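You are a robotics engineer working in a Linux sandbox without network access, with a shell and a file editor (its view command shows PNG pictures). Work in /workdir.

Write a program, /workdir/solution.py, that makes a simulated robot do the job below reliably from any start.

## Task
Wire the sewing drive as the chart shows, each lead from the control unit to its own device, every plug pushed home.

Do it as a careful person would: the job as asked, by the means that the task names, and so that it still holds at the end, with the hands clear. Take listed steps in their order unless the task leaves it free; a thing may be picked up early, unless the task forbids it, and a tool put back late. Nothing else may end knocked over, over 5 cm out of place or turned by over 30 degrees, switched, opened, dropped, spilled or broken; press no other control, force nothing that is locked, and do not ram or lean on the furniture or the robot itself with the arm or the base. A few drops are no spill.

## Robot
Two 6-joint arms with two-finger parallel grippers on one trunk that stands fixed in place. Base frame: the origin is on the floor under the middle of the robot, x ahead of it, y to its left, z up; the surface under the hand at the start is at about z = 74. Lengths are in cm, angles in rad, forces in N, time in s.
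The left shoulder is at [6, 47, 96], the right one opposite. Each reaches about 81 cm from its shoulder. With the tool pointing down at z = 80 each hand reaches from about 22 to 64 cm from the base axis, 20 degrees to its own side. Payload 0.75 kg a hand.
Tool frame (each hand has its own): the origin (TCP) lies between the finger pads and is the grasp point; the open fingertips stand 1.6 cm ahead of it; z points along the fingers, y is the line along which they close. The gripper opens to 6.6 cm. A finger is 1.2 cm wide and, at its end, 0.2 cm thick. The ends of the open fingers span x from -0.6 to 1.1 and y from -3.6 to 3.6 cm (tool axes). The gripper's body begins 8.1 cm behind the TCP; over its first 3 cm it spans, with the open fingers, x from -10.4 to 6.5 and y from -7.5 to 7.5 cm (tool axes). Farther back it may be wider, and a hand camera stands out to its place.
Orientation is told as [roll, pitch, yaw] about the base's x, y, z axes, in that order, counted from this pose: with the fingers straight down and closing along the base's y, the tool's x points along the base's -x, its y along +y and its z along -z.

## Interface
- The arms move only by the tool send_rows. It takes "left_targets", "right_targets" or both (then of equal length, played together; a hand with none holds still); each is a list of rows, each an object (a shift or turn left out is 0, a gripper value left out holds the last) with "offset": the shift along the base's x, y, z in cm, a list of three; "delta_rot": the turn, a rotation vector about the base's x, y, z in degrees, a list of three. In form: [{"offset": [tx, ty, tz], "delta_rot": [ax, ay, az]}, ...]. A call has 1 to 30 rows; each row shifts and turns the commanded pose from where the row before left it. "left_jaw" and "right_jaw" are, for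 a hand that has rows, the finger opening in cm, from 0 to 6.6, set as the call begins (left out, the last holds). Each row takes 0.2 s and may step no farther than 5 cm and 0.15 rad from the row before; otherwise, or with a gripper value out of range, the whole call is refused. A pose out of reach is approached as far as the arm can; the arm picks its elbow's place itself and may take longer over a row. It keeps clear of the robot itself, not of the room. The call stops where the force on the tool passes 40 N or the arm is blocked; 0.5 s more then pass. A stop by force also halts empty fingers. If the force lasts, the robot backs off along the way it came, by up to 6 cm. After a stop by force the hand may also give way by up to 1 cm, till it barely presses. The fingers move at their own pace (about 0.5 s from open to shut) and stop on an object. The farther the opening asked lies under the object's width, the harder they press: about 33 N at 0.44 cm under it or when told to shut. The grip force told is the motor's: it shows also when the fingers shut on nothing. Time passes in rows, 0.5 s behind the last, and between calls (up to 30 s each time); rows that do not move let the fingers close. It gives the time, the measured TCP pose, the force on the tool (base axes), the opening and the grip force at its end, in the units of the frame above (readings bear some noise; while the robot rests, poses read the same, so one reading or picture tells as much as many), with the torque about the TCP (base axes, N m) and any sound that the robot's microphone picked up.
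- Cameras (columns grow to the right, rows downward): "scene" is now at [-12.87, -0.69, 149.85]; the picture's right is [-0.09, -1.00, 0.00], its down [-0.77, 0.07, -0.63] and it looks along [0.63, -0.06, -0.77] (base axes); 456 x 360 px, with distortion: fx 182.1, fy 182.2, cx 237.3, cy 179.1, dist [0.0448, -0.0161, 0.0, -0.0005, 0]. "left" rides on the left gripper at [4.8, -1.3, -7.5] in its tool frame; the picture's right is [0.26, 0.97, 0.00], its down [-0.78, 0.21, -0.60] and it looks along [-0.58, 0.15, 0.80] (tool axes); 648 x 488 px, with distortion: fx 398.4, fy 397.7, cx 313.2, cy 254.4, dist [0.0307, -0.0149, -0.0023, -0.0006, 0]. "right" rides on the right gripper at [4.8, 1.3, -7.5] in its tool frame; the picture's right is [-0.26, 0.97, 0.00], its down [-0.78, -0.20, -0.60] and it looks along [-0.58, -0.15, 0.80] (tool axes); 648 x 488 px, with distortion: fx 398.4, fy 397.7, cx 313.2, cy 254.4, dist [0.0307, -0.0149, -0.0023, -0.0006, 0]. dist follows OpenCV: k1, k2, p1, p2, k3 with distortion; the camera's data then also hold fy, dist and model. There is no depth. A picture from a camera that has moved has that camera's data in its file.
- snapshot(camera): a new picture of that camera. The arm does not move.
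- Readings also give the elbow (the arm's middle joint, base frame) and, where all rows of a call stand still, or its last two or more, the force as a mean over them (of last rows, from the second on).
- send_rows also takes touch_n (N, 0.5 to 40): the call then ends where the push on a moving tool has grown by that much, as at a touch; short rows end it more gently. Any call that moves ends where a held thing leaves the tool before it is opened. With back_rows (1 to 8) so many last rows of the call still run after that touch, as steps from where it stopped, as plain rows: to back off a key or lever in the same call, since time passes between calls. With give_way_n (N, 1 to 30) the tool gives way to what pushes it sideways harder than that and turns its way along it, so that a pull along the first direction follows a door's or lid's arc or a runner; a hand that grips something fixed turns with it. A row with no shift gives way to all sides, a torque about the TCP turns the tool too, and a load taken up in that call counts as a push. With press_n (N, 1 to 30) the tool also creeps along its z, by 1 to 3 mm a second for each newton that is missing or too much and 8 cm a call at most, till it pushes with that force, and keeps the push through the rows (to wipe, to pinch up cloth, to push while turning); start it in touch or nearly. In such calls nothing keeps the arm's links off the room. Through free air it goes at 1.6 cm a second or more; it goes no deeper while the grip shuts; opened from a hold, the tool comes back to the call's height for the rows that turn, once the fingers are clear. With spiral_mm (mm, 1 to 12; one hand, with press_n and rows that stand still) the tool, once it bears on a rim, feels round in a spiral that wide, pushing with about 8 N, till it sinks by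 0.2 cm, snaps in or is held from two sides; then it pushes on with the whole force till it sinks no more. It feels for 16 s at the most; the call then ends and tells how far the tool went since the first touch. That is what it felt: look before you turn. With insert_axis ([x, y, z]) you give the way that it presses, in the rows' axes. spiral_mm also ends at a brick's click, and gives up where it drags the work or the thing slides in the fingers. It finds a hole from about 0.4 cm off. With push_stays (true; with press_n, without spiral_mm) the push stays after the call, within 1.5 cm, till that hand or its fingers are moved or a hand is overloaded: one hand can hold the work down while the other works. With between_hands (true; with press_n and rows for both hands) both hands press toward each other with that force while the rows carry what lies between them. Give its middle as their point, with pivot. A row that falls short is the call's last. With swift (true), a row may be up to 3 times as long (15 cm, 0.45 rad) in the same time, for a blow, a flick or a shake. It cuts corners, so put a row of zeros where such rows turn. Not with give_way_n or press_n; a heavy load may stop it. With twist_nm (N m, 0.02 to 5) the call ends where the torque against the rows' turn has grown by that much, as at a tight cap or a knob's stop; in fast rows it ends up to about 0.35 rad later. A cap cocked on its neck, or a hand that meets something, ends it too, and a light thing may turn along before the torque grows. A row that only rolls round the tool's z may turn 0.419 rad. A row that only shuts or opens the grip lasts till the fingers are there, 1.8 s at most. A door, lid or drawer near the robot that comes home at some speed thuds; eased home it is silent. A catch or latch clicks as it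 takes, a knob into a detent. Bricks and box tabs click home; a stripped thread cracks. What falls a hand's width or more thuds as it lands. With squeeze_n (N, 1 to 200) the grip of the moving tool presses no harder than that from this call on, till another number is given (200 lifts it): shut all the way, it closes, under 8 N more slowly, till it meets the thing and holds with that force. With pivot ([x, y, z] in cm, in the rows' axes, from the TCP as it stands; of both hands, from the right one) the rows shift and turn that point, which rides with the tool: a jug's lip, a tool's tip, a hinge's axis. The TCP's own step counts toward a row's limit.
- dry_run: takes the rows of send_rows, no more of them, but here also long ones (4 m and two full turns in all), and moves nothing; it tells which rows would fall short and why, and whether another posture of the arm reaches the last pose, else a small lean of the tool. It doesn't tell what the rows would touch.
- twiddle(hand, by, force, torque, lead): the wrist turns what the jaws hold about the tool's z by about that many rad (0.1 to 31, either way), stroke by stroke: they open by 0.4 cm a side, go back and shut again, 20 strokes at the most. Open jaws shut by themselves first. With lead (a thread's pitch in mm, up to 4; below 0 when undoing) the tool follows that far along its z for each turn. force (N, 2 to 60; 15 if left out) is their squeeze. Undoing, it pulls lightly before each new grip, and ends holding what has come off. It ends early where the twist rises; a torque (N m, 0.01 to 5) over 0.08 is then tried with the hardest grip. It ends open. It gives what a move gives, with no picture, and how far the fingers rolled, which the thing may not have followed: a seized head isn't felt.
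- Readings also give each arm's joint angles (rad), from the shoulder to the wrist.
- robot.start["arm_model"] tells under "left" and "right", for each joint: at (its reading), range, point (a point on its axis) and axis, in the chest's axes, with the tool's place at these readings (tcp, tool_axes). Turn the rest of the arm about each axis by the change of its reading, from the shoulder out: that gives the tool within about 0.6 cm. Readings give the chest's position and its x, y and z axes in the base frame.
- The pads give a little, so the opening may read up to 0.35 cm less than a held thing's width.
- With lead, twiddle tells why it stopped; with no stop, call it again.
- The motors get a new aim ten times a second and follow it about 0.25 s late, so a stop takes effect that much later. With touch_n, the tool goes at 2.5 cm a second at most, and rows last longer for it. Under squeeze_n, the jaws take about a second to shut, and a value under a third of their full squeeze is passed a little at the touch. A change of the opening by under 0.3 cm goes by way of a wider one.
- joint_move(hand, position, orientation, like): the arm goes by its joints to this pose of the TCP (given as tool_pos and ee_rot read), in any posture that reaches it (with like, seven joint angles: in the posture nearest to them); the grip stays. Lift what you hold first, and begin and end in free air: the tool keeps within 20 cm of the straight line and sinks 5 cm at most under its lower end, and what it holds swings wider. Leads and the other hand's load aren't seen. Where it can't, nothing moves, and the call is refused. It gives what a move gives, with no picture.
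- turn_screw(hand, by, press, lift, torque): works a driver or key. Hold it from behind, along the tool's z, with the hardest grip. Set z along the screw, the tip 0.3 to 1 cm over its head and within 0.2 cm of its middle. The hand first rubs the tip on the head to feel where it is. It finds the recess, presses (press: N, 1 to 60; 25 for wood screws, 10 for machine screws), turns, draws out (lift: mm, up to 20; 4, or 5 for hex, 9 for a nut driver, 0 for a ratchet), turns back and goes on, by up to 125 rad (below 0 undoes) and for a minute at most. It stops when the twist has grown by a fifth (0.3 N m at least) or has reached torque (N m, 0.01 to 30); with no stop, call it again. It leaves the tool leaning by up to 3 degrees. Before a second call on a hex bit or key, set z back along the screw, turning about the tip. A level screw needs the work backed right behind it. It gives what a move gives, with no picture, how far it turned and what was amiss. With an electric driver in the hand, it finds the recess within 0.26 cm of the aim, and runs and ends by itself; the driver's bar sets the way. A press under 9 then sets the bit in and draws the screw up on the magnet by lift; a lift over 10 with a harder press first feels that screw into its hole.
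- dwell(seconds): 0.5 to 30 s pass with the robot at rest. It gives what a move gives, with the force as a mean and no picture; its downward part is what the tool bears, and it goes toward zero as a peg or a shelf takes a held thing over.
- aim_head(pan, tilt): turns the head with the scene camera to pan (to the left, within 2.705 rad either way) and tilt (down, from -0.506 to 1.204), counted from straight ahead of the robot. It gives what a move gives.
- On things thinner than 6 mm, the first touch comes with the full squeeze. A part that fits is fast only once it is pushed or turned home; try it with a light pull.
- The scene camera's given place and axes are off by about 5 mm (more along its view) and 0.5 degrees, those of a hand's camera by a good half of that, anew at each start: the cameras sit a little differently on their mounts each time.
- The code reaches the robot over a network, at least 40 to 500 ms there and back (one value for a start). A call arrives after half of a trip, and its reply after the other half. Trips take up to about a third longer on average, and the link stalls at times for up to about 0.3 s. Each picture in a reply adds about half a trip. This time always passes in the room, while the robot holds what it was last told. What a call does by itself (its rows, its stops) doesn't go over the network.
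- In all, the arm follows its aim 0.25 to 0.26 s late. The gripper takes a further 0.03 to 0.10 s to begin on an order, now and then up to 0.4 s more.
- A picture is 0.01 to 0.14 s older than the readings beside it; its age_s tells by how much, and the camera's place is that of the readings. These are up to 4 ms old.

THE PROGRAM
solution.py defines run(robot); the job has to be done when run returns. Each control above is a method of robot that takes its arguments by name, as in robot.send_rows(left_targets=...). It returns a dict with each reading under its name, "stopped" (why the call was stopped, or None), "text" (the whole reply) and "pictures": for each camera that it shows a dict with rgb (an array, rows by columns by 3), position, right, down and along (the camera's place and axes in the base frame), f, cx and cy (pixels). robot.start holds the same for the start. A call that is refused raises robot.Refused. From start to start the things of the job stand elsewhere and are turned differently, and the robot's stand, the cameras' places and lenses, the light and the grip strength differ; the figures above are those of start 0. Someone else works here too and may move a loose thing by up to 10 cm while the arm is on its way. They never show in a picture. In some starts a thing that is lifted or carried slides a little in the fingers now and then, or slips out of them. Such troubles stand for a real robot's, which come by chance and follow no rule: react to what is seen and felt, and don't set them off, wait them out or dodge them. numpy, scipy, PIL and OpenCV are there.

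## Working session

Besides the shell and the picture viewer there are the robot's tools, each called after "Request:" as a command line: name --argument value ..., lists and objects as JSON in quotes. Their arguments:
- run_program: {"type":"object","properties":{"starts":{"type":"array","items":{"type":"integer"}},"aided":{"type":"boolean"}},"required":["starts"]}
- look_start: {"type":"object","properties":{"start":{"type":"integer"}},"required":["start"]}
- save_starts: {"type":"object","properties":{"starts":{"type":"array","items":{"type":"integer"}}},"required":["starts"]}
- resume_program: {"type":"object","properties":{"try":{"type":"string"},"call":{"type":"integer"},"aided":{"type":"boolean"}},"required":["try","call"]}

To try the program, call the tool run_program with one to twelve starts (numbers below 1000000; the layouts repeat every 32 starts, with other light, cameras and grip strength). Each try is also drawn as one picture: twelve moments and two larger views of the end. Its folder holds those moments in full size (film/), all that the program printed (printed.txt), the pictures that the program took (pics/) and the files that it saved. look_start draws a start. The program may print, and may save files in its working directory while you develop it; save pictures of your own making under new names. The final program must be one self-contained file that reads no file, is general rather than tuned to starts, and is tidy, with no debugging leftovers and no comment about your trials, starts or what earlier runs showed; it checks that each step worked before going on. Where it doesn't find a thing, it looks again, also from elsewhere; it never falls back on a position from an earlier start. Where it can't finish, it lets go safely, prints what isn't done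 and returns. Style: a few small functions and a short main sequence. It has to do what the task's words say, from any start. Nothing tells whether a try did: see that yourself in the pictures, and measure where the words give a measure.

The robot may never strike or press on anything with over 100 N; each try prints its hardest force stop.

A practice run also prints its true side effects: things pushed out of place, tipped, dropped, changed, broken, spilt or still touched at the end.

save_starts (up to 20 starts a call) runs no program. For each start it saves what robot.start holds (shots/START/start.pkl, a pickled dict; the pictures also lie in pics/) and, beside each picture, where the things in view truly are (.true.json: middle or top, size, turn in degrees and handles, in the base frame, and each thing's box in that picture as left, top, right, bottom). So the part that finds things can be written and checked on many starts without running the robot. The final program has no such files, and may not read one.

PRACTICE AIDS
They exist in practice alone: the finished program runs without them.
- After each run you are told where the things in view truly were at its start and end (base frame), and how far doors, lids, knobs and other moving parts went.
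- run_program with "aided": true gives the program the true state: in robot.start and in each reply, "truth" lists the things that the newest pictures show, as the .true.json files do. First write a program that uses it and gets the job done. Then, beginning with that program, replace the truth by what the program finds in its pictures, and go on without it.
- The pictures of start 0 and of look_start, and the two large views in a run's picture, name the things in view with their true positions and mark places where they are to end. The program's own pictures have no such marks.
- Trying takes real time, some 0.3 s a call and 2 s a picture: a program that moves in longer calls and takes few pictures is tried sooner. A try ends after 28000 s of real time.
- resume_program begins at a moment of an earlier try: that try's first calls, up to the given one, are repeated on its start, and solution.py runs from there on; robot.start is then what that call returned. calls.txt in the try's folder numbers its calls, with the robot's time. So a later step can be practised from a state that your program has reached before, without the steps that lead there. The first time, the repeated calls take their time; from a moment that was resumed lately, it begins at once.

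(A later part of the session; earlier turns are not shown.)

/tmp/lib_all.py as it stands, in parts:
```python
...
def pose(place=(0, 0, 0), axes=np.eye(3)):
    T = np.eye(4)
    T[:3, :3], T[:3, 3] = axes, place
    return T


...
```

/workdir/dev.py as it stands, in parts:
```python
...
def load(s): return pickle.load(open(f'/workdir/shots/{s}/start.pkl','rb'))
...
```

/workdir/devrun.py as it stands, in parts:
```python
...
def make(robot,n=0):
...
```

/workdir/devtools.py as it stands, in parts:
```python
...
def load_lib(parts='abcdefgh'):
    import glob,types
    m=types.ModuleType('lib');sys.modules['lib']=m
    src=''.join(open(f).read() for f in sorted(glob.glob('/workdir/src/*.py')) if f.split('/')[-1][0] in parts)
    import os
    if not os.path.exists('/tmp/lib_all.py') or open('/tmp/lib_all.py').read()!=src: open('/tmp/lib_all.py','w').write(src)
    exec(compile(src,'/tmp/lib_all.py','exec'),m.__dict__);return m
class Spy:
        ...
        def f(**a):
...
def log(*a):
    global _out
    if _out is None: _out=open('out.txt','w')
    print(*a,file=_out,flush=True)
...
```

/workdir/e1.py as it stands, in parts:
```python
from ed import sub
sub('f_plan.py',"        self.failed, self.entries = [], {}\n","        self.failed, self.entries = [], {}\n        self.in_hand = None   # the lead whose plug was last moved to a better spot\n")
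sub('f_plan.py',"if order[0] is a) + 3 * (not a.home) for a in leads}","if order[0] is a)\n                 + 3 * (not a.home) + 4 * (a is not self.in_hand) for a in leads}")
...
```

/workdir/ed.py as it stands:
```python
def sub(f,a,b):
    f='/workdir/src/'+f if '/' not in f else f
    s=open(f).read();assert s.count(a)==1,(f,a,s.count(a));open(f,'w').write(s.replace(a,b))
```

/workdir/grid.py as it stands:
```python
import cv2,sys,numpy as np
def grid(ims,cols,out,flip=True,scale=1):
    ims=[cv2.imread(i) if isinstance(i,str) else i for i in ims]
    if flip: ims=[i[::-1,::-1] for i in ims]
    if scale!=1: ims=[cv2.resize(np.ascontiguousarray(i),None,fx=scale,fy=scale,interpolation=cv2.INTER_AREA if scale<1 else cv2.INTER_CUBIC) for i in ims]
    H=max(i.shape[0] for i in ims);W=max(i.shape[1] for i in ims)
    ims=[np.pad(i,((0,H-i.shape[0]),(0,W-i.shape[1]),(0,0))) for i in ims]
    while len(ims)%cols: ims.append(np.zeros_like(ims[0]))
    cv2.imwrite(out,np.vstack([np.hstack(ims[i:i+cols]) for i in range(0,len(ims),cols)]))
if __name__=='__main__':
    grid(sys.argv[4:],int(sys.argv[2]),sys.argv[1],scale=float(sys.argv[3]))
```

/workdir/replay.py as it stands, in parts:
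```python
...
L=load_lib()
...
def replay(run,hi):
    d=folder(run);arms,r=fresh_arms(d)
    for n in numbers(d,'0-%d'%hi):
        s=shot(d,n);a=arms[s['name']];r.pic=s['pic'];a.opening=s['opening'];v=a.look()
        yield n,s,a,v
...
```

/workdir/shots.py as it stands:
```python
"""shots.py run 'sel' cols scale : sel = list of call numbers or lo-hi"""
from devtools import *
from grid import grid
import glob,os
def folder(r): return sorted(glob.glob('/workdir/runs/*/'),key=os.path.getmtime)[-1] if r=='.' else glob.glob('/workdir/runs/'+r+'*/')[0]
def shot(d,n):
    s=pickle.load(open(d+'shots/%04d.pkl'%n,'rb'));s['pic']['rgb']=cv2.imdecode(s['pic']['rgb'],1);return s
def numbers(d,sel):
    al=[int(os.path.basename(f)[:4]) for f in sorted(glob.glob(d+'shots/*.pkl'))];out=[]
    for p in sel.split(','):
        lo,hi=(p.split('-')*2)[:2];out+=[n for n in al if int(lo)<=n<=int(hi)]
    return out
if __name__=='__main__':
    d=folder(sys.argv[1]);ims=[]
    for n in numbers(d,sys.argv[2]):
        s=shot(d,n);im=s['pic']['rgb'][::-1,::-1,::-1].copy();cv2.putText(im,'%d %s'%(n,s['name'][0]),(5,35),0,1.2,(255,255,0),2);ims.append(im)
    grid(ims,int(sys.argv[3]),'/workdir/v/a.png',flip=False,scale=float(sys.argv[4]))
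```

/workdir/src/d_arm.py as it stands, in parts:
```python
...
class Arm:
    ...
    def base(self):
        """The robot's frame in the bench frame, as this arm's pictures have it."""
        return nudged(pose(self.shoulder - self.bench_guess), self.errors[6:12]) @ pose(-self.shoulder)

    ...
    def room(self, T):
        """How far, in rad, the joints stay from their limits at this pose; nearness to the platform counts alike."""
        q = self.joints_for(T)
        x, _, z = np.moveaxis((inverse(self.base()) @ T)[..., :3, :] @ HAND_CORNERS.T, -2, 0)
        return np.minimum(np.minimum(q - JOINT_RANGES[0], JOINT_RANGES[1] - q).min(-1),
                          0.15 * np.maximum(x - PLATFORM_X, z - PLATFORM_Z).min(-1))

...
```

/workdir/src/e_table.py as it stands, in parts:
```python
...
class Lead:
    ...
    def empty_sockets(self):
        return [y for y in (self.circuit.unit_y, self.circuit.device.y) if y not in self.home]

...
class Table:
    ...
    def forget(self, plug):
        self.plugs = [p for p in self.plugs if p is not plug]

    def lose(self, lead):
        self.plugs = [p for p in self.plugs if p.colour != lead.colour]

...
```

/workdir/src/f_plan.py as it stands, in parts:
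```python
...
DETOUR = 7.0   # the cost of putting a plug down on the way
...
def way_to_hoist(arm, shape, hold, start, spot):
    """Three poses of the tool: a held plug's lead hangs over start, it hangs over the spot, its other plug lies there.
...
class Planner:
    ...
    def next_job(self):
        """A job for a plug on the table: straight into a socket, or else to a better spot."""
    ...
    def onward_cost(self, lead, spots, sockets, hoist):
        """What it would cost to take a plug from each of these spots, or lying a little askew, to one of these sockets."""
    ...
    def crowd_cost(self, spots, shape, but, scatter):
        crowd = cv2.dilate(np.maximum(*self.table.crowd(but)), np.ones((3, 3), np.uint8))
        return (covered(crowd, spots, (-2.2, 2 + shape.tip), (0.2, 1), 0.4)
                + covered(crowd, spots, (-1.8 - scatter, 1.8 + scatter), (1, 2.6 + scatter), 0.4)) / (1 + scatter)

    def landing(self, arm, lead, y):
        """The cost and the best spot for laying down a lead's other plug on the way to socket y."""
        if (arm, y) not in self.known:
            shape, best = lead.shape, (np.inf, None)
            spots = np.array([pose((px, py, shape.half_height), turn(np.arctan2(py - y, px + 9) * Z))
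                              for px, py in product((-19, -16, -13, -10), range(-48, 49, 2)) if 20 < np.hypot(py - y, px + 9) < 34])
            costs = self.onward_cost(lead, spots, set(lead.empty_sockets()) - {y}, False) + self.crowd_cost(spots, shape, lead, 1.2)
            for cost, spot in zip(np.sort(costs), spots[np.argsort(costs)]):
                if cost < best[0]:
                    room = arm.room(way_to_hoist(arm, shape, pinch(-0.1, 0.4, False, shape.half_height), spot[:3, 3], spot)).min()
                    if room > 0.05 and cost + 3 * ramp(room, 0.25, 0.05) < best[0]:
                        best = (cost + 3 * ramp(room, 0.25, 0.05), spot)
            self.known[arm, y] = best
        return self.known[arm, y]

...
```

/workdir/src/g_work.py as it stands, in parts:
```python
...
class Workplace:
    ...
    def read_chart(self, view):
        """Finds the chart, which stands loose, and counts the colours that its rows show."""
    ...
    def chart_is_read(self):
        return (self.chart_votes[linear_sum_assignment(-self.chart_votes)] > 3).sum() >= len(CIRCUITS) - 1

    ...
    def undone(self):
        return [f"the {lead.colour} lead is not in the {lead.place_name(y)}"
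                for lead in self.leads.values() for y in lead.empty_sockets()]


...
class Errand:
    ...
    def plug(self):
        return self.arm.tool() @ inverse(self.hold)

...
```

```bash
                if seen.score > 0.4 and np.linalg.norm(gap(seen.pose, home)[1:3]) < 0.5:
                    found.append(seen)
                    if np.mean([home[0, 3] - plug.pose[0, 3] for plug in found]) < (slack if len(found) > 1 else slack / 2):
                        lead.home.add(y)
                        return view
                    if len(found) > 1:
                        break
        lead.home.discard(y)
        self.ajar = (found[-1], y) if found else None
        return view

    def all_still_home(self):
        view = None
        for y, lead in sorted((y, lead) for lead in self.leads.values() for y in lead.home):
            view = self.inspect(lead, y, view, 0.2 + 0.1 * self.doubted.count(y))
            if y not in lead.home:
                self.doubted.append(y)
                return False
        return True

    def undone(self):
        return [f"the {lead.colour} lead is not in the {lead.place_name(y)}"
                for lead in self.leads.values() for y in lead.empty_sockets()]


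# ---------------------------------------------------------------- handling a plug

SLIDES = [(x, 0, z, 0, pitch, 0) for x, z, pitch in
          [(0.6, 0, 0), (-0.6, 0, 0), (0, -0.5, 0), (0, 0.5, 0), (0, 0, 0.3), (0, 0, -0.3), (-1.2, 0, 0), (1.2, 0, 0)]]
# Shifts along y and z with which a socket is tried.
AIMS = [(0, 0), (0, 0), (0, 0.17), (0, -0.17), (0.17, 0), (-0.17, 0)]


class Errand:
    """One job under way. hold is the tool's pose in the frame of the plug between the fingers."""

    def __init__(self, place, job):
        self.place, self.job, self.arm = place, job, job.grasp.arm
        self.lead = place.leads[job.grasp.plug.colour]
        self.colour, self.shape = self.lead.colour, self.lead.shape
        self.hold = job.grasp.hold
        self.sideways = on_its_side(job.grasp.plug.pose, self.shape)
        self.plugged = job.grasp.plug.pose[2, 3] > SOCKET_Z - 0.7   # whether the plug's tip is in a socket
        self.snapped = False
        self.refuge = None   # a spot where the plug can be laid down again

    def perform(self):
        job = self.job
        self.pick_up()
        if self.plugged:
            self.check_hold()
            if job.spot is None and self.drive(home_pose(job.socket), 1):
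                return self.let_go()
            self.pull_out(home_pose(job.socket))
        else:
            self.draw_out()
        if job.socket is None or self.sideways:
            return self.put_down(job.spot if job.socket is None else self.refuge)
        if job.spot is not None:
            self.hoist()
        self.seat()

    def plug(self):
        return self.arm.tool() @ inverse(self.hold)

    def refuge_at(self, frame):
        self.refuge = upright(frame)
        self.refuge[:3, 3] = np.clip(frame[0, 3], -20, -9), frame[1, 3], self.shape.half_height

    def sight_plug(self):
        """The plug under the open fingers, seen from close by."""
        view, plug, slides = self.arm.look(), self.job.grasp.plug, [(0,) * 6] + SLIDES[:2]
        seen = fit_plug(view, self.colour, self.shape, plug.pose, (0.4, 0.4, 0.12, 0.08, 0.05, 0.15), slides)
        if seen.score < 0.6:   # it may be propped up by a cable
            propped = fit_plug(view, self.colour, self.shape, shifted(plug.pose, 0.25 * Z), (0.6, 0.6, 0.4, 0.3, 0.2, 0.25), slides)
            note('propped', seen.score, propped.score)
            seen = propped if propped.score > seen.score + 0.1 else seen
        note('hover fit', seen.score, gap(seen.pose, plug.pose) * [1, 1, 1, 57, 57, 57], truth_gap(seen))
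        if seen.score < 0.35:
            raise Trouble(f"the {self.colour} plug is no longer where it was seen")
        if is_reversed(view, seen):
            self.place.table.trust(Plug(self.colour, seen.pose @ pose(axes=turn(np.pi * Z)), 1.0))
            raise Trouble(f"the {self.colour} plug points the other way")
        return seen.pose

    def pick_up(self):
        arm, grasp, shape = self.arm, self.job.grasp, self.shape
        self.place.travel(arm, shifted(upright(grasp.plug.pose) @ self.hold, 2.8 * Z), grasp.opening)
        frame = upright(self.sight_plug())
        frame[2, 3] = max(standing(grasp.plug.pose, shape)[1], frame[2, 3] - 0.15)
        goal = frame @ self.hold
        arm.go(shifted(goal, 1.3 * Z))
        arm.glide(shifted(goal, 1.3 * Z), goal, 0.45)
        note('down', gap(arm.tool(), goal) * [1, 1, 1, 57, 57, 57])
        arm.grip(0)
        note('width', arm.opening)
        on_body = abs(grasp.along) < BODY_END
        if not any(-0.4 < arm.opening - 2 * size < 0.15 for size in ((shape.half_width, shape.half_height) if on_body else (THIN,))):
            raise Trouble(f"the fingers did not close on the {self.colour} plug alone")
        if on_body and not shape.round:
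            self.sideways = arm.opening < shape.half_width + shape.half_height
        reached = inverse(frame) @ arm.tool()
        self.hold = nudged(reached, -gap(reached, self.hold) * [0, 1, 0, 1, 0, 1])

    def draw_out(self):
        """Slides the plug back from under a cable that crosses it."""
        arm, length = self.arm, BODY_END + self.shape.tip - self.job.grasp.along + 2.5
        self.refuge_at(self.plug())
        for distance in (length, length - 2) if self.job.grasp.crossed else ():
            goal = shifted(arm.tool(), 0.4 * Z - distance * self.plug()[:3, 0])
            if arm.room(goal) > -0.02 and clearance(goal, arm.opening, self.place.leads) > 0.2:
                return arm.go(goal, 0.8)

    def check_hold(self):
        """Sees how the plug sits between the fingers now."""
        view, expected = self.arm.look(), self.plug()
        seen = fit_plug(view, self.colour, self.shape, expected, (0.15, 0.06, 0.1, 0.02, 0.05, 0.02))
        if seen.score < 0.7 or apart(seen.pose, expected) > 0.25:
            slid = fit_plug(view, self.colour, self.shape, expected, (0.8, 0.06, 0.6, 0.02, 0.3, 0.02), [(0,) * 6] + SLIDES)
            seen = slid if slid.score > seen.score + 0.05 else seen
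        note('hold fit', view.located, seen.score, gap(inverse(expected) @ seen.pose, np.eye(4)) * [1, 1, 1, 57, 57, 57], truth_gap(seen), self.arm.opening)
        if seen.score < 0.3 or is_reversed(view, seen):
            raise Trouble(f"the {self.colour} plug is not seen between the fingers as it should be")
        self.hold = inverse(seen.pose) @ self.arm.tool()

    def check_grip(self):
        if not self.arm.holds():
            raise Trouble(f"the {self.colour} plug has slipped out of the fingers")

    def carry(self, tool):
        self.place.travel(self.arm, tool, load=apply(inverse(self.hold), np.concatenate(whole(self.shape))))
        self.check_grip()

    def hoist(self):
        """Lifts the whole lead out from among the others and lays its other plug down on top of them."""
        arm, spot, here = self.arm, self.job.spot, self.plug()[:3, 3]
        here[0] = np.clip(here[0], -17, -11)
        for start in np.linspace(here, spot[:3, 3], 6):
            way = way_to_hoist(arm, self.shape, self.hold, start, spot)
            if arm.room(way).min() > 0.05:
                break
        self.place.table.lose(self.lead)
        note('hoist', [brief(T) + ' pitch %d' % np.degrees(np.arccos(-T[2, 2])) for T in way], arm.room(way))
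        self.carry(way[0])
        note(peek('up', self))
        for tool, stride in ((way[1], 2.0), (way[1], 2.0), (way[2], 1.2)):
            arm.go(tool, stride)
            self.check_grip()
            note(peek('on', self))

    def let_go(self):
        """Opens just enough, then draws the fingers away along themselves and upward."""
        arm, opening = self.arm, min(OPEN, max(self.arm.opening, 1.3) + 1.0)
        for _ in range(3):
            arm.grip(opening)
            if arm.opening > opening - 0.25:
                break
        tool = arm.tool()
        arm.go(shifted(tool, 1.5 * Z - 3 * tool[:3, 2]), 1.0)

    def put_down(self, spot):
        hold = self.job.grasp.hold
        ways = [way_down(self.arm, spot, hold, sideways, self.place.leads) for sideways in (self.sideways, False)]
        goal = next((tool for tool in ways if tool is not None), shifted(spot @ hold, 0.5 * Z))
        self.carry(shifted(goal, 1.5 * Z))
        self.arm.go(goal, 0.8)
        self.let_go()

    def entry(self):
        way = way_into(self.arm, self.lead, self.job.socket, self.hold, self.place.leads, 0.0)
        if way is None:
            raise Trouble(f"the {self.colour} plug sits too awkwardly in the fingers")
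        return way[1]

    def seat(self):
        """Brings the plug to its socket and pushes it home."""
        def before(distance):
            return shifted(home, -(self.shape.tip + distance) * X) @ self.hold

        arm, home = self.arm, self.entry()
        self.carry(shifted(before(4.5), 3 * Z))
        self.refuge_at(shifted(home, -11 * X))
        self.check_hold()
        for dy, dz in AIMS:
            home = shifted(self.entry(), (0, dy, dz))
            arm.go(before(4.2))
            arm.go(before(2.2), 0.7)
            self.check_hold()
            arm.follow([before(1.7)], learning=0.7)
            arm.glide(before(1.7), before(0.5), 0.3)
            arm.glide(before(0.5), before(0.14), 0.18)
            note('at rim', gap(arm.tool(), before(0.14)) * [1, 1, 1, 57, 57, 57], 'room', arm.room(arm.tool()), arm.force)
            self.plugged = True
            if self.drive(home, 1):
                return self.let_go()
            self.pull_out(home)
        raise Trouble(f"the {self.colour} plug does not go into the {self.lead.place_name(self.job.socket)}")

    def drive(self, home, way):
        """Pushes the plug in (way 1) or pulls it out (way -1), harder only while it rests; true once it has snapped in.

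        A snap that comes with a stop does not count, since the robot then backs off with the plug.
        """
        arm, force, stops, off = self.arm, 2.0, 0, gap(self.plug(), home)
        for _ in range(60):
            depth = off[0] + self.shape.tip
            aim = nudged(home, off * np.r_[1, [0.5 * (depth > 0.5)] * 5])
            stopped = arm.push(shifted(aim, way * (0.08 + 0.25 * ramp(force, 6, 2)) * X) @ self.hold, way * force)
            moved, off = way * (self.plug()[0, 3] - aim[0, 3]), gap(self.plug(), home)
            note('  push' if way > 0 else '  pull', force, off * [1, 1, 1, 57, 57, 57], arm.force, stopped and 'stopped', 'snap' in arm.reply['text'])
            force = max(2.0, force + (-3 if stopped else np.clip(2.5 - 25 * moved, -3, 2.5)))
            stops += bool(stopped)
            self.snapped = way > 0 and not stopped and "snap" in arm.reply["text"]
            through = off[0] > 0.6 if way > 0 else off[0] < -self.shape.tip - 0.2
            if self.snapped or through or stops > 3 or force > (26 if depth > 0.2 else 11) or np.hypot(*off[1:3]) > 0.7:
                break
        arm.relax()
        return self.snapped

    def pull_out(self, home):
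        self.check_hold()
        self.drive(home, -1)
        if self.plug()[0, 3] - home[0, 3] > 0.4 - self.shape.tip:
            raise Trouble(f"the {self.colour} plug does not come out of its socket")
        self.arm.go(shifted(home, -(self.shape.tip + 2) * X) @ self.hold, 0.7)
        self.plugged = False
        self.refuge_at(shifted(home, -11 * X))

    def give_up(self):
        """Lays down what the hand may still hold, and lifts the hand away."""
        for _ in range(2):
            self.arm.relax()
            if self.arm.holds() and self.refuge is not None and not self.plugged:
                try:
                    return self.put_down(self.refuge)
                except Trouble as trouble:
                    print(trouble)
        self.let_go()


# ---------------------------------------------------------------- the job

def carry_out(place, job):
    errand, table, plug = Errand(place, job), place.table, job.grasp.plug
    note('JOB', errand.arm.name, plug.colour, 'cost %.1f grasp %.1f' % (job.cost, job.grasp.cost), job.grasp.along, 'pitch %d' % np.degrees(job.grasp.pitch), 'back' * job.grasp.posture[2], 'lean %.1f' % job.grasp.posture[3], 'crossed' * int(job.grasp.crossed), 'side' * int(errand.sideways), 'from', brief(plug.pose), 'spot', job.spot is not None and brief(job.spot), 'to', job.socket)
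    place.planner.in_hand = errand.lead if job.socket is None else None
    table.forget(plug)
    table.disturb()
    try:
        errand.perform()
    except Trouble as trouble:
        print(trouble)
        note('TROUBLE', trouble)
        place.planner.failed.append(job.grasp)
        errand.give_up()
    if errand.refuge is not None:
        table.cables[plug.colour][:] = False
    if errand.plugged:
        place.inspect(errand.lead, job.socket, errand.arm.look(), 0.35 if errand.snapped else -np.inf)
    seated = job.socket in errand.lead.home
    note('HOME', plug.colour, job.socket, peek('done', errand)) if seated else None
    if errand.lead.empty_sockets() and not place.ajar:
        near = (job.spot if seated and job.spot is not None else errand.arm.tool())[:3, 3]
        place.look_at_table(near)
        place.search([errand.lead], near)


def wire_all(place):
    for _ in range(45):
        try:
            if not place.undone() and place.all_still_home():
                return
            job = place.choose_job()
            if job is NO_JOB:
                return
            carry_out(place, job)
        except Trouble as trouble:
            print(trouble)
            note('TROUBLE outside', trouble)


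def run(robot):
    cv2.setNumThreads(1)
    place = Workplace(robot)
    try:
        for arm in place.arms:
            place.get_bearings(arm)
        place.assign_leads()
        place.search(place.leads.values(), place.arms[1].tool()[:3, 3])
        wire_all(place)
        for arm in place.arms:
            place.park(arm)
    except Trouble as trouble:
        print(trouble)
    note(peek('end', None))
    print("\n".join(place.undone()) or ("all plugs are home" if place.leads else "nothing is wired"))
E
cat > /tmp/e.py <<'E'
import sys; sys.path.insert(0,'/workdir')
from ed import sub
sub('e_table.py','''    def loose(self, lead):''','''    def lose(self, lead):
        self.plugs = [p for p in self.plugs if p.colour != lead.colour]

    def trust(self, plug):
        self.plugs.append(plug)
        self.fresh.append(plug)

    def loose(self, lead):''')
sub('e_table.py','''        self.plugs = [p for p in self.plugs if p.colour != lead.colour] + kept[:len(lead.empty_sockets())]
''','''        self.lose(lead)
        self.plugs += kept[:len(lead.empty_sockets())]
''')
sub('/workdir/devrun.py','''    look=L.Arm.look;''','''    def peek(tag,e):
        r=robot.snapshot(camera='scene');B=origin();os.makedirs('peeks',exist_ok=True)
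        cv2.imwrite('peeks/%04d_%s.png'%(robot.n,tag),r['pictures']['scene']['rgb'][...,::-1])
        if B is None: return tag
        out=[]
        for t in robot.truth or []:
            if t['name'].endswith('plug'):
                c=L.apply(L.inverse(B),t['centre'])
                if e is None or t['name'][:-5]==e.colour or (c[2]>1.6 and not (abs(c[2]-3.2)<.3 and c[0]>-2.7)): out.append('%s(%.1f %.1f %.1f y%d t%d)'%(t['name'][0],*c,L.wrap(np.radians(t['yaw']+90))*57.3,t['tilt']))
        return 'PEEK %s %s %s'%(tag,e and e.arm.force.round(),' '.join(out))
    L.peek=peek
    look=L.Arm.look;''')
sub('/workdir/devtools.py','''            if r.get('truth')''','''            odd=[l for l in r.get('text','').split('\\n') if l.strip() and not l.startswith(('left_','right_','chest','t:','head pan'))]
            if odd and k=='send_rows' and odd!=getattr(s,'odd0',None):
                if 'odd0' not in s.__dict__: s.odd0=odd
                log(s.n,'   TEXT',' | '.join(odd)[:400])
            if r.get('truth')''')
sub('/workdir/devtools.py',"getattr(s,'odd0',None)","s.__dict__.get('odd0')")
E
python3 /tmp/e.py
cat > solution.py <<'E'
import os
os.environ['OPENBLAS_NUM_THREADS']='1'
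import sys; sys.path.insert(0,'/workdir')
from devrun import run
E
grep -h "TEXT\|\['" runs/009*/out.txt runs/010*/out.txt | head -5 | cut -c1-400
```

```text
72 press t 90.8 miss [-1.38 -0.33 -0.25  0.35  1.76  0.49] lead [0. 0. 0.] F [-3.5  3.7  0.2] w 1.88 stopped in row 5 (left hand): the force on the tool passed its limit at 40 N (the readings are from after the stop); the commanded pose is now the measured one ['the left tool went since the first touch: [-0.03, -0.11, -0.07]', 'stops so far: 1, the hardest at 40 N', 'stopped in row 5 (left hand): 
75 press t 93.8 miss [-1.4  -3.28 -1.08 -0.01  4.43 -2.71] lead [0. 0. 0.] F [ 10.4 -16.   -1.7] w 1.88 stopped in row 9 (left hand): the force on the tool passed its limit at 40 N (the readings are from after the stop); the commanded pose is now the measured one ['stops so far: 2, the hardest at 40 N', 'stopped in row 9 (left hand): the force on the tool passed its limit at 40 N (the readings are
78 press t 95.8 miss [-1.35 -4.23 -0.56 -0.58  4.54 -3.77] lead [0. 0. 0.] F [-2.7 -3.8  3.1] w 1.88 None ['stops so far: 2, the hardest at 40 N']
81  t 97.8 miss [-1.36 -4.3  -0.6  -0.68  4.47 -3.91] lead [0.02 0.07 0.04] F [-2.5 -2.8  2.6] w 1.88 None ['stops so far: 2, the hardest at 40 N']
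82  t 99.2 miss [ 0.11 -3.14 -0.72 -0.78  3.92 -2.69] lead [-1.45 -1.07  0.14] F [  8.1 -11.8   0.7] w 2.99 None ['stops so far: 2, the hardest at 40 N']
```

```bash
cd /workdir; python3 - <<'E'
from ed import sub
sub('/workdir/devtools.py',"'t:','head pan'))","'t:','head pan','stops so far'))")
E
cat > t20.py <<'E'
from replay import *
L.note=lambda *a: print('    ',*a)
for run in sys.argv[1:]:
    print(run)
    p=L.Workplace.__new__(L.Workplace);p.chart_votes=np.zeros((5,5))
    for n,s,a,v in replay(run,26):
        t=time.time()
        if a.sightings and v.shares:
            old=p.chart_votes.copy();p.read_chart(v);print(n,a.name,v.located,(p.chart_votes-old).diagonal().round(),(p.chart_votes-old).sum().round(),p.chart_is_read(),'%.1fs'%(time.time()-t))
    print(p.chart_votes.round())
E
python3 t20.py 015_start7 015_start0 015_start4
```

```text
015_start7
     chart at None
3 left True [0. 0. 0. 0. 0.] 0.0 False 0.8s
     chart at [ 1.25  3.98  0.14  0.17  0.14 -1.14]
5 left True [12. 12.  0.  0. 11.] 59.0 True 0.7s
     chart at None
7 left True [0. 0. 0. 0. 0.] 0.0 True 0.6s
     chart at None
9 left True [0. 0. 0. 0. 0.] 0.0 True 0.5s
     chart at None
11 left True [0. 0. 0. 0. 0.] 0.0 True 0.6s
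     chart at None
13 left True [0. 0. 0. 0. 0.] 0.0 True 0.6s
     chart at None
16 right True [0. 0. 0. 0. 0.] 0.0 True 0.6s
     chart at [ 1.08  4.08  0.14  0.22  0.39 -1.2 ]
18 right True [12. 12.  0.  0. 12.] 60.0 True 1.0s
     chart at None
20 right True [0. 0. 0. 0. 0.] 0.0 True 0.7s
     chart at None
22 right True [0. 0. 0. 0. 0.] 0.0 True 0.6s
     chart at None
24 right True [0. 0. 0. 0. 0.] 0.0 True 0.6s
     chart at None
26 right True [0. 0. 0. 0. 0.] 0.0 True 0.6s
[[24.  0.  0.  0.  0.]
 [ 0. 24.  0.  0.  0.]
 [ 0.  0.  0. 24.  0.]
 [ 0.  0. 24.  0.  0.]
 [ 0.  0.  0.  0. 23.]]
015_start0
     chart at None
3 left True [0. 0. 0. 0. 0.] 0.0 False 0.8s
     chart at [ 0.06 -0.47  0.23  0.16  0.29  0.47]
5 left True [12. 12.  0.  0. 12.] 60.0 True 0.9s
     chart at None
7 left True [0. 0. 0. 0. 0.] 0.0 True 0.7s
     chart at None
9 left True [0. 0. 0. 0. 0.] 0.0 True 0.6s
     chart at None
11 left True [0. 0. 0. 0. 0.] 0.0 True 0.6s
     chart at None
13 left True [0. 0. 0. 0. 0.] 0.0 True 0.6s
     chart at None
16 right True [0. 0. 0. 0. 0.] 0.0 True 0.7s
     chart at [ 0.61 -0.86  0.44  0.28  0.79  0.93]
18 right True [12. 12.  0.  0. 12.] 60.0 True 0.9s
     chart at None
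20 right True [0. 0. 0. 0. 0.] 0.0 True 0.7s
     chart at None
22 right True [0. 0. 0. 0. 0.] 0.0 True 0.6s
     chart at None
24 right True [0. 0. 0. 0. 0.] 0.0 True 0.6s
     chart at None
26 right True [0. 0. 0. 0. 0.] 0.0 True 0.6s
[[24.  0.  0.  0.  0.]
 [ 0. 24.  0.  0.  0.]
 [ 0.  0.  0. 24.  0.]
 [ 0.  0. 24.  0.  0.]
 [ 0.  0.  0.  0. 24.]]
015_start4
     chart at None
3 left True [0. 0. 0. 0. 0.] 0.0 False 0.7s
     chart at [ 0.1  -0.53  0.17  0.18  0.25  0.53]
5 left True [12. 12.  0.  0. 12.] 60.0 True 0.9s
     chart at None
7 left True [0. 0. 0. 0. 0.] 0.0 True 0.7s
     chart at None
9 left True [0. 0. 0. 0. 0.] 0.0 True 0.6s
     chart at None
11 left True [0. 0. 0. 0. 0.] 0.0 True 0.6s
     chart at None
13 left True [0. 0. 0. 0. 0.] 0.0 True 0.6s
     chart at None
16 right True [0. 0. 0. 0. 0.] 0.0 True 0.7s
     chart at [ 0.32 -0.27 -0.05  0.09  0.07  0.34]
18 right True [12. 12.  0.  0. 12.] 60.0 True 0.9s
     chart at None
20 right True [0. 0. 0. 0. 0.] 0.0 True 0.7s
     chart at None
22 right True [0. 0. 0. 0. 0.] 0.0 True 0.7s
     chart at None
24 right True [0. 0. 0. 0. 0.] 0.0 True 0.6s
     chart at None
26 right True [0. 0. 0. 0. 0.] 0.0 True 0.7s
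[[24.  0.  0.  0.  0.]
 [ 0. 24.  0.  0.  0.]
 [ 0.  0.  0. 24.  0.]
 [ 0.  0. 24.  0.  0.]
 [ 0.  0.  0.  0. 24.]]
```

```bash
cd /workdir; cat > t21.py <<'E'
from shots import *
import gzip
L=load_lib();L.note=lambda *a:None
brief=lambda T:'(%.1f %.1f yaw %d)'%(*T[:2,3],np.degrees(np.arctan2(T[1,0],T[0,0])))
for run in sys.argv[1:]:
    d=folder(run);ck=sorted(glob.glob(d+'ck_*.pkl'),key=lambda f:int(f.split('_')[-1][:-4]))[0]
    p=pickle.load(gzip.open(ck,'rb'));print(run,'base',p.arms[0].base()[:3,3])
    for k in range(14):
        t=time.time();j=p.planner.next_job()
        if j is L.NO_JOB: print('none',p.undone());break
        g=j.grasp;lead=p.leads[g.plug.colour]
        x=''
        if j.socket is not None and j.spot is not None:
            w=L.way_to_hoist(g.arm,lead.shape,g.hold,j.spot[:3,3],j.spot);x=[brief(T@L.pose(axes=L.DOWN))+' p%d'%np.degrees(np.arccos(-T[2,2])) for T in w[1:]],g.arm.room(w),round(p.planner.known[g.arm,j.socket][0],1)
        print('  %.1fs'%(time.time()-t),g.arm.name,g.plug.colour,'cost %.1f grasp %.1f'%(j.cost,g.cost),'p%d'%np.degrees(g.pitch),brief(g.plug.pose),'spot',j.spot is not None and brief(j.spot),'to',j.socket,x)
        p.table.forget(g.plug);p.table.cables[g.plug.colour][:]=False;p.planner.in_hand=lead if j.socket is None else None
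        if j.socket is not None:
            lead.home.add(j.socket)
            if j.spot is not None: p.table.lose(lead)
        if j.spot is not None: p.table.plugs.append(L.Plug(lead.colour,j.spot,1.0))
E
python3 t21.py 015_start0 015_start4 015_start5 015_start7
```

```text
015_start0 base [-48.77   6.99 -74.08]
  1.4s right white cost 13.7 grasp 12.9 p10 (-9.9 0.2 yaw 50) spot (-19.0 10.0 yaw 118) to -8.4 (['(-20.4 13.7 yaw 28) p80', '(-10.3 3.3 yaw 28) p19'], array([0.5 , 0.32, 0.34]), np.float64(0.7))
  0.3s right white cost 0.7 grasp 0.1 p20 (-19.0 10.0 yaw 118) spot False to -39.5 
  3.4s right blue cost 12.2 grasp 4.1 p28 (-5.4 12.0 yaw -120) spot (-15.0 7.0 yaw 180) to None 
  0.7s right blue cost 0.7 grasp 0.6 p0 (-15.0 7.0 yaw 180) spot (-13.0 8.0 yaw 98) to -20.0 (['(-13.6 12.0 yaw 98) p80', '(-12.2 2.6 yaw 98) p20'], array([0.46, 0.31, 0.34]), np.float64(0.1))
  0.2s right blue cost 0.1 grasp 0.1 p20 (-13.0 8.0 yaw 98) spot False to 0.0 
  3.8s right yellow cost 14.7 grasp 4.1 p20 (-7.5 -29.1 yaw -100) spot (-16.5 7.0 yaw 59) to None 
  1.4s left yellow cost 2.2 grasp 0.6 p0 (-16.5 7.0 yaw 59) spot (-19.0 6.0 yaw -107) to 37.0 (['(-20.8 0.5 yaw -107) p80', '(-17.8 9.6 yaw -107) p19'], array([0.47, 0.3 , 0.35]), np.float64(1.6))
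  0.4s left yellow cost 1.6 grasp 0.1 p28 (-19.0 6.0 yaw -107) spot False to 8.4 
  2.4s left green cost 13.0 grasp 5.4 p35 (-15.6 45.0 yaw 100) spot (-19.0 14.0 yaw 118) to -4.2 (['(-19.9 15.7 yaw -61) p35', '(-13.2 3.4 yaw -61) p35'], array([0.5 , 0.45, 0.45]), np.float64(1.4))
  0.3s right green cost 0.6 grasp 0.1 p20 (-19.0 14.0 yaw 118) spot False to -30.5 
  1.2s right red cost 16.2 grasp 4.1 p20 (-18.7 -21.6 yaw 119) spot (-15.0 13.0 yaw 59) to None 
  0.8s left red cost 4.0 grasp 0.1 p20 (-15.0 13.0 yaw 59) spot (-10.0 44.0 yaw 92) to 22.5 (['(-10.1 45.6 yaw -87) p65', '(-9.3 29.5 yaw -87) p19'], array([0.28, 0.25, 0.68]), np.float64(3.9))
  0.2s left red cost 3.5 grasp 0.4 p40 (-10.0 44.0 yaw 92) spot False to 4.2 
none []
015_start4 base [-52.58  -7.79 -74.18]
  5.2s right red cost 19.4 grasp 11.3 p28 (-7.0 -10.0 yaw 80) spot (-9.0 0.2 yaw 59) to None 
  0.5s left red cost 7.9 grasp 7.8 p0 (-9.0 0.2 yaw 59) spot (-10.0 0.0 yaw -92) to 22.5 (['(-10.2 -3.6 yaw -92) p80', '(-9.7 5.9 yaw -92) p20'], array([0.41, 0.31, 0.37]), np.float64(0.1))
  0.2s left red cost 0.1 grasp 0.1 p20 (-10.0 0.0 yaw -92) spot False to 4.2 
  5.6s right white cost 15.9 grasp 13.4 p28 (-19.6 0.3 yaw 59) spot (-13.0 -42.0 yaw -96) to -8.4 (['(-12.9 -41.6 yaw 83) p19', '(-11.3 -27.7 yaw 83) p19'], array([0.29, 0.31, 0.75]), np.float64(0.8))
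  0.3s right white cost 0.5 grasp 0.1 p28 (-13.0 -42.0 yaw -96) spot False to -39.5 
  5.4s right yellow cost 20.3 grasp 10.9 p20 (-7.8 -42.6 yaw -69) spot (-16.5 -5.8 yaw 59) to None 
  2.5s left yellow cost 6.8 grasp 6.7 p0 (-16.5 -5.8 yaw 59) spot (-19.0 6.0 yaw -107) to 37.0 (['(-21.2 -0.8 yaw -107) p65', '(-17.8 9.6 yaw -107) p19'], array([0.46, 0.39, 0.7 ]), np.float64(0.1))
  0.2s left yellow cost 0.1 grasp 0.1 p20 (-19.0 6.0 yaw -107) spot False to 8.4 
  3.1s left green cost 27.2 grasp 4.1 p20 (-6.0 48.6 yaw 100) spot (-16.5 6.2 yaw 59) to None 
  1.9s right green cost 6.0 grasp 1.2 p35 (-16.5 6.2 yaw 59) spot (-10.0 -36.0 yaw -91) to -4.2 (['(-10.1 -37.9 yaw 88) p35', '(-9.6 -23.7 yaw 88) p20'], array([0.43, 0.31, 0.61]), np.float64(0.3))
  0.3s right green cost 0.3 grasp 0.1 p20 (-10.0 -36.0 yaw -91) spot False to -30.5 
  1.1s left blue cost 29.8 grasp 4.3 p35 (-13.2 19.7 yaw -69) spot (-19.0 30.0 yaw 108) to 0.0 (['(-19.0 30.1 yaw -71) p19', '(-14.6 16.8 yaw -71) p19'], array([0.35, 0.31, 0.58]), np.float64(25.0))
  0.5s left blue cost 9.3 grasp 0.1 p28 (-19.0 30.0 yaw 108) spot (-12.0 -17.8 yaw -59) to None 
  0.2s right blue cost 0.1 grasp 0.1 p20 (-12.0 -17.8 yaw -59) spot False to -20.0 
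015_start5 base [-52.89   2.16 -74.22]
  2.6s right white cost 18.0 grasp 17.1 p20 (-18.9 2.6 yaw 109) spot (-19.0 -40.0 yaw -107) to -8.4 (['(-18.8 -39.5 yaw 72) p19', '(-14.6 -26.2 yaw 72) p19'], array([0.31, 0.26, 0.51]), np.float64(0.8))
  0.3s right white cost 0.7 grasp 0.1 p28 (-19.0 -40.0 yaw -107) spot False to -39.5 
  3.7s left blue cost 20.3 grasp 9.1 p20 (-3.3 11.0 yaw -60) spot (-12.0 -3.8 yaw -59) to None 
  0.7s right blue cost 8.0 grasp 5.4 p10 (-12.0 -3.8 yaw -59) spot (-19.0 -2.0 yaw 119) to -20.0 (['(-21.3 2.2 yaw 119) p80', '(-16.4 -6.6 yaw 119) p19'], array([0.28, 0.24, 0.39]), np.float64(2.5))
  0.2s right blue cost 2.3 grasp 0.4 p40 (-19.0 -2.0 yaw 119) spot False to 0.0 
  3.7s right red cost 15.2 grasp 4.2 p20 (-14.5 -8.1 yaw 80) spot (-18.0 12.2 yaw 59) to None 
  0.7s left red cost 2.6 grasp 0.3 p35 (-18.0 12.2 yaw 59) spot (-16.0 36.0 yaw 102) to 4.2 (['(-15.9 35.7 yaw -77) p19', '(-12.9 22.0 yaw -77) p19'], array([0.36, 0.34, 0.7 ]), np.float64(0.4))
  0.2s left red cost 0.3 grasp 0.3 p10 (-16.0 36.0 yaw 102) spot False to 22.5 
  2.9s right yellow cost 16.6 grasp 4.1 p20 (-12.0 -36.6 yaw -90) spot (-12.0 0.2 yaw -30) to None 
  1.3s left yellow cost 2.0 grasp 0.1 p20 (-12.0 0.2 yaw -30) spot (-19.0 18.0 yaw -117) to 37.0 (['(-22.9 10.6 yaw -117) p65', '(-17.4 21.1 yaw -117) p19'], array([0.44, 0.43, 0.7 ]), np.float64(1.5))
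  0.3s left yellow cost 1.5 grasp 0.3 p35 (-19.0 18.0 yaw -117) spot False to 8.4 
  1.7s left green cost 17.0 grasp 4.1 p20 (-10.2 47.3 yaw 100) spot (-18.0 10.2 yaw 29) to None 
  1.3s right green cost 1.9 grasp 0.3 p35 (-18.0 10.2 yaw 29) spot (-10.0 -32.0 yaw -92) to -4.2 (['(-10.1 -33.9 yaw 87) p35', '(-9.6 -19.7 yaw 87) p19'], array([0.29, 0.29, 0.74]), np.float64(0.5))
  0.2s right green cost 0.5 grasp 0.1 p20 (-10.0 -32.0 yaw -92) spot False to -30.5 
015_start7 base [-47.19  -2.51 -74.7 ]
  3.9s left blue cost 19.1 grasp 6.9 p10 (-4.2 24.3 yaw -60) spot (-9.0 -6.5 yaw -59) to None 
  0.6s right blue cost 4.7 grasp 1.1 p0 (-9.0 -6.5 yaw -59) spot (-10.0 -42.0 yaw -92) to -20.0 (['(-10.1 -44.0 yaw 87) p50', '(-9.4 -28.1 yaw 87) p20'], array([0.27, 0.21, 0.6 ]), np.float64(3.5))
  0.2s right blue cost 3.4 grasp 0.4 p40 (-10.0 -42.0 yaw -92) spot False to 0.0 
  2.4s right yellow cost 14.7 grasp 6.3 p35 (-4.8 -26.4 yaw -50) spot (-19.0 -10.0 yaw -118) to 8.4 (['(-19.9 -11.7 yaw 61) p35', '(-13.2 0.6 yaw 61) p35'], array([0.52, 0.46, 0.48]), np.float64(2.6))
  0.2s left yellow cost 0.6 grasp 0.1 p20 (-19.0 -10.0 yaw -118) spot False to 37.0 
  1.3s right white cost 4.9 grasp 4.1 p28 (-17.1 5.1 yaw 100) spot (-10.0 -42.0 yaw -91) to -8.4 (['(-10.0 -41.8 yaw 88) p35', '(-9.6 -27.6 yaw 88) p19'], array([0.27, 0.26, 0.61]), np.float64(0.7))
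  0.3s right white cost 0.7 grasp 0.1 p28 (-10.0 -42.0 yaw -91) spot False to -39.5 
  2.9s right red cost 12.2 grasp 4.1 p20 (-19.9 -17.2 yaw 119) spot (-18.0 -4.5 yaw 59) to None 
  0.4s left red cost 0.7 grasp 0.6 p0 (-18.0 -4.5 yaw 59) spot (-19.0 -6.0 yaw -109) to 22.5 (['(-20.2 -9.4 yaw -109) p80', '(-17.1 -0.5 yaw -109) p19'], array([0.39, 0.28, 0.33]), np.float64(0.1))
  0.2s left red cost 0.1 grasp 0.1 p20 (-19.0 -6.0 yaw -109) spot False to 4.2 
  1.8s left green cost 17.3 grasp 4.1 p20 (-11.1 42.2 yaw 90) spot (-16.5 5.5 yaw 59) to None 
  1.3s right green cost 2.1 grasp 0.1 p20 (-16.5 5.5 yaw 59) spot (-10.0 -38.0 yaw -91) to -4.2 (['(-10.1 -40.0 yaw 88) p35', '(-9.6 -25.5 yaw 88) p19'], array([0.28, 0.28, 0.64]), np.float64(0.5))
  0.2s right green cost 0.5 grasp 0.1 p20 (-10.0 -38.0 yaw -91) spot False to -30.5 
none []
```

```bash
cd /workdir; python3 - <<'E'
from ed import sub
sub('f_plan.py','''            costs = self.onward_cost(lead, spots, set(lead.empty_sockets()) - {y}, False) + self.crowd_cost(spots, shape, lead, 1.2)
''','''            costs = np.minimum(self.onward_cost(lead, spots, set(lead.empty_sockets()) - {y}, False), DETOUR + 2)
            costs += self.crowd_cost(spots, shape, lead, 1.2)
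''')
E
cat > solution.py <<'E'
import os
os.environ['OPENBLAS_NUM_THREADS']='1'
import sys; sys.path.insert(0,'/workdir')
from devrun import *
def run(robot):
    L,robot=make(robot);choose=L.Workplace.choose_job
    L.Workplace.choose_job=lambda p: L.NO_JOB if len(p.undone())<=7 else choose(p)
    try: L.run(robot)
    except Exception: log(traceback.format_exc());raise
E
```

```text
(no output)
```

Request:
run_program --starts '[0,3,4,7]' --aided true

```text
start 0: the program ran to its end; ended at 476 s after 219 calls; force stops 0; side effects: none; picture: runs/019_start0/film.png
truly, at the start (base frame, cm): yellow lead middle [39.9, -23.1, 74.3]; yellow plug middle [36.1, -36.6, 74.7], turned 172.0 degrees; yellow plug middle [39.9, -37.1, 74.7], turned 172.0 degrees; red lead middle [32.7, -40.9, 74.3]; red plug middle [25.5, -30.2, 74.7], turned 26.0 degrees; red plug middle [28.9, -28.5, 74.7], turned 25.0 degrees; blue lead middle [45.7, 16.1, 74.3]; blue plug middle [42.0, 4.8, 74.7], turned 147.0 degrees; blue plug middle [45.2, 2.8, 74.7], turned 147.0 degrees; green lead middle [32.2, 25.0, 74.3]; green plug middle [28.0, 38.3, 74.7], turned 10.0 degrees; green plug middle [31.8, 39.0, 74.7], turned 10.0 degrees; white lead middle [31.1, -18.2, 74.3]; white plug middle [37.5, -7.0, 74.7], turned -38.0 degrees; white plug middle [40.5, -9.3, 74.7], turned -38.0 degrees; wiring chart middle [64.9, -11.5, 87.3], turned -90.0 degrees
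truly, at the end (base frame, cm): yellow lead middle [39.9, -23.2, 74.3]; yellow plug middle [36.1, -36.6, 74.7], turned 172.0 degrees; yellow plug middle [39.9, -37.1, 74.7], turned 172.0 degrees; red lead middle [32.7, -40.9, 74.3]; red plug middle [25.5, -30.2, 74.7], turned 26.0 degrees; red plug middle [28.9, -28.5, 74.7], turned 25.0 degrees; blue lead middle [35.0, -24.1, 76.2]; blue plug middle [46.0, -26.9, 77.2], turned -91.0 degrees; blue plug middle [32.3, -6.7, 74.7], turned -156.0 degrees; green lead middle [32.2, 25.0, 74.3]; green plug middle [28.0, 38.3, 74.7], turned 10.0 degrees; green plug middle [31.8, 39.0, 74.7], turned 10.0 degrees; white lead middle [41.7, -33.7, 78.1]; white plug middle [45.8, -46.5, 77.2], turned 91.0 degrees
the right arm fell short: out of reach
the right arm fell short: out of reach
the right arm fell short: out of reach
the right arm fell short: out of reach
the right arm fell short: out of reach
the right arm fell short: out of reach
the yellow lead is not in the pedal socket of the control unit
the yellow lead is not in the pedal socket of the device
the red lead is not in the motor socket of the control unit
the red lead is not in the motor socket of the device
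the blue lead is not in the panel socket of the control unit
the green lead is not in the needle socket of the control unit
the green lead is not in the needle socket of the device

start 3: the program ran to its end; ended at 1385 s after 617 calls; force stops 0; side effects: none; picture: runs/019_start3/film.png
truly, at the start (base frame, cm): yellow lead middle [48.4, -23.1, 74.3]; yellow plug middle [46.0, -36.6, 74.7], turned 172.0 degrees; yellow plug middle [49.7, -37.1, 74.7], turned 172.0 degrees; red lead middle [32.1, -34.4, 74.3]; red plug middle [28.6, -21.9, 74.7], turned 7.0 degrees; red plug middle [32.4, -21.5, 74.7], turned 7.0 degrees; blue lead middle [47.3, 29.6, 74.3]; blue plug middle [41.0, 18.0, 74.7], turned 160.0 degrees; blue plug middle [44.6, 16.7, 74.7], turned 160.0 degrees; green lead middle [38.7, 26.7, 74.3]; green plug middle [36.2, 39.8, 74.7], turned 15.0 degrees; green plug middle [39.9, 40.8, 74.7], turned 15.0 degrees; white lead middle [36.2, -6.9, 74.3]; white plug middle [28.8, 3.7, 74.7], turned 26.0 degrees; white plug middle [32.3, 5.4, 74.7], turned 26.0 degrees
truly, at the end (base frame, cm): yellow lead middle [41.2, 18.6, 76.5]; yellow plug middle [51.9, 35.0, 77.2], turned -90.0 degrees; yellow plug middle [41.7, -4.1, 74.8], turned 7.0 degrees; red lead middle [28.4, 15.3, 68.0]; red plug middle [24.6, 15.0, 48.7], turned 3.0 degrees; red plug middle [39.0, 11.7, 75.2], turned 138.0 degrees; blue lead middle [41.6, -11.9, 75.3]; blue plug middle [51.1, -2.0, 77.2], turned 90.0 degrees; green lead middle [38.4, 26.8, 74.3]; green plug middle [36.2, 39.8, 74.7], turned 15.0 degrees; green plug middle [39.9, 40.8, 74.7], turned 15.0 degrees; white lead middle [36.0, -7.0, 74.3]; white plug middle [28.8, 3.7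, 74.7], turned 26.0 degrees; white plug middle [32.2, 5.4, 74.7], turned 22.0 degrees
the left arm fell short: stopped in row 9 (left hand): the held thing left the tool; the commanded pose is now the measured one
the blue plug points the other way
the red plug is no longer where it was seen
the red plug is no longer where it was seen
the red plug is no longer where it was seen
the red plug is no longer where it was seen
the yellow lead is not in the pedal socket of the control unit
the red lead is not in the motor socket of the control unit
the red lead is not in the motor socket of the device
the green lead is not in the needle socket of the control unit
the green lead is not in the needle socket of the device
the white lead is not in the lamp socket of the control unit
the white lead is not in the lamp socket of the device

start 4: the program ran to its end; ended at 402 s after 212 calls; force stops 0; side effects: none; picture: runs/019_start4/film.png
truly, at the start (base frame, cm): yellow lead middle [41.6, -21.4, 74.3]; yellow plug middle [45.1, -35.4, 74.7], turned -158.0 degrees; yellow plug middle [48.7, -32.9, 74.7], turned -163.0 degrees; red lead middle [41.3, -14.3, 74.5]; red plug middle [41.8, -1.6, 74.7], turned -7.0 degrees; red plug middle [45.5, -1.9, 74.7], turned -11.0 degrees; blue lead middle [37.2, 40.4, 74.3]; blue plug middle [39.4, 27.5, 74.7], turned -162.0 degrees; blue plug middle [43.0, 28.6, 74.7], turned -162.0 degrees; green lead middle [47.4, 43.5, 74.3]; green plug middle [42.6, 56.6, 74.7], turned 13.0 degrees; green plug middle [46.3, 57.4, 74.7], turned 13.0 degrees; white lead middle [27.9, -3.6, 74.2]; white plug middle [32.9, 8.3, 74.7], turned -31.0 degrees; white plug middle [36.1, 6.4, 74.7], turned -31.0 degrees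; wiring chart middle [69.9, 3.5, 87.3], turned -90.0 degrees
truly, at the end (base frame, cm): yellow lead middle [44.3, -7.4, 74.5]; yellow plug middle [42.0, -21.0, 74.7], turned -14.0 degrees; yellow plug middle [45.4, -20.9, 74.7], turned 10.0 degrees; red lead middle [39.0, 20.4, 75.4]; red plug middle [50.8, 30.5, 77.2], turned -89.0 degrees; red plug middle [50.9, 12.2, 77.2], turned -91.0 degrees; blue lead middle [37.2, 40.4, 74.3]; blue plug middle [39.4, 27.5, 74.7], turned -162.0 degrees; blue plug middle [43.0, 28.6, 74.7], turned -162.0 degrees; green lead middle [47.4, 43.5, 74.3]; green plug middle [42.6, 56.6, 74.7], turned 13.0 degrees; green plug middle [46.3, 57.4, 74.7], turned 13.0 degrees; white lead middle [37.9, -12.5, 74.6]; white plug middle [50.9, -0.3, 77.2], turned -92.0 degrees; white plug middle [41.8, -32.2, 74.7], turned -158.0 degrees
the red plug is no longer where it was seen
the yellow lead is not in the pedal socket of the control unit
the yellow lead is not in the pedal socket of the device
the blue lead is not in the panel socket of the control unit
the blue lead is not in the panel socket of the device
the green lead is not in the needle socket of the control unit
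the green lead is not in the needle socket of the device
the white lead is not in the lamp socket of the device

start 7: the program ran to its end; ended at 358 s after 208 calls; force stops 0; side effects: none; picture: runs/019_start7/film.png
truly, at the start (base frame, cm): yellow lead middle [33.3, -14.6, 74.3]; yellow plug middle [40.5, -26.7, 74.7], turned -142.0 degrees; yellow plug middle [43.3, -24.2, 74.7], turned -142.0 degrees; red lead middle [31.9, -26.5, 74.3]; red plug middle [24.3, -16.1, 74.7], turned 28.0 degrees; red plug middle [27.6, -14.3, 74.7], turned 28.0 degrees; blue lead middle [38.1, 35.9, 74.4]; blue plug middle [39.9, 25.5, 74.7], turned -155.0 degrees; blue plug middle [43.3, 27.1, 74.7], turned -155.0 degrees; green lead middle [33.4, 32.4, 74.3]; green plug middle [32.7, 46.4, 74.7], turned -5.0 degrees; green plug middle [36.5, 46.1, 74.7], turned -5.0 degrees; white lead middle [33.3, -4.4, 74.4]; white plug middle [30.4, 8.1, 74.7], turned 9.0 degrees; white plug middle [33.7, 8.6, 74.7], turned 5.0 degrees; wiring chart middle [64.1, -4.6, 87.3], turned -88.0 degrees
truly, at the end (base frame, cm): yellow lead middle [35.1, 2.5, 75.2]; yellow plug middle [46.9, 11.4, 77.2], turned -90.0 degrees; yellow plug middle [30.4, -17.6, 75.1], turned -169.0 degrees; red lead middle [31.9, -26.5, 74.3]; red plug middle [24.3, -16.1, 74.7], turned 28.0 degrees; red plug middle [27.6, -14.3, 74.7], turned 28.0 degrees; blue lead middle [36.3, -3.6, 75.1]; blue plug middle [46.1, -17.0, 77.2], turned -91.0 degrees; blue plug middle [46.1, 3.0, 77.2], turned -90.0 degrees; green lead middle [31.3, 30.8, 74.5]; green plug middle [30.2, 44.8, 74.7], turned -175.0 degrees; green plug middle [34.3, 43.8, 74.7], turned 164.0 degrees; white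 lead middle [31.3, -9.9, 75.7]; white plug middle [31.5, 3.3, 74.7], turned 162.0 degrees; white plug middle [38.6, 0.3, 74.7], turned 76.0 degrees
the yellow lead is not in the pedal socket of the device
the red lead is not in the motor socket of the control unit
the red lead is not in the motor socket of the device
the green lead is not in the needle socket of the control unit
the green lead is not in the needle socket of the device
the white lead is not in the lamp socket of the control unit
the white lead is not in the lamp socket of the device
```

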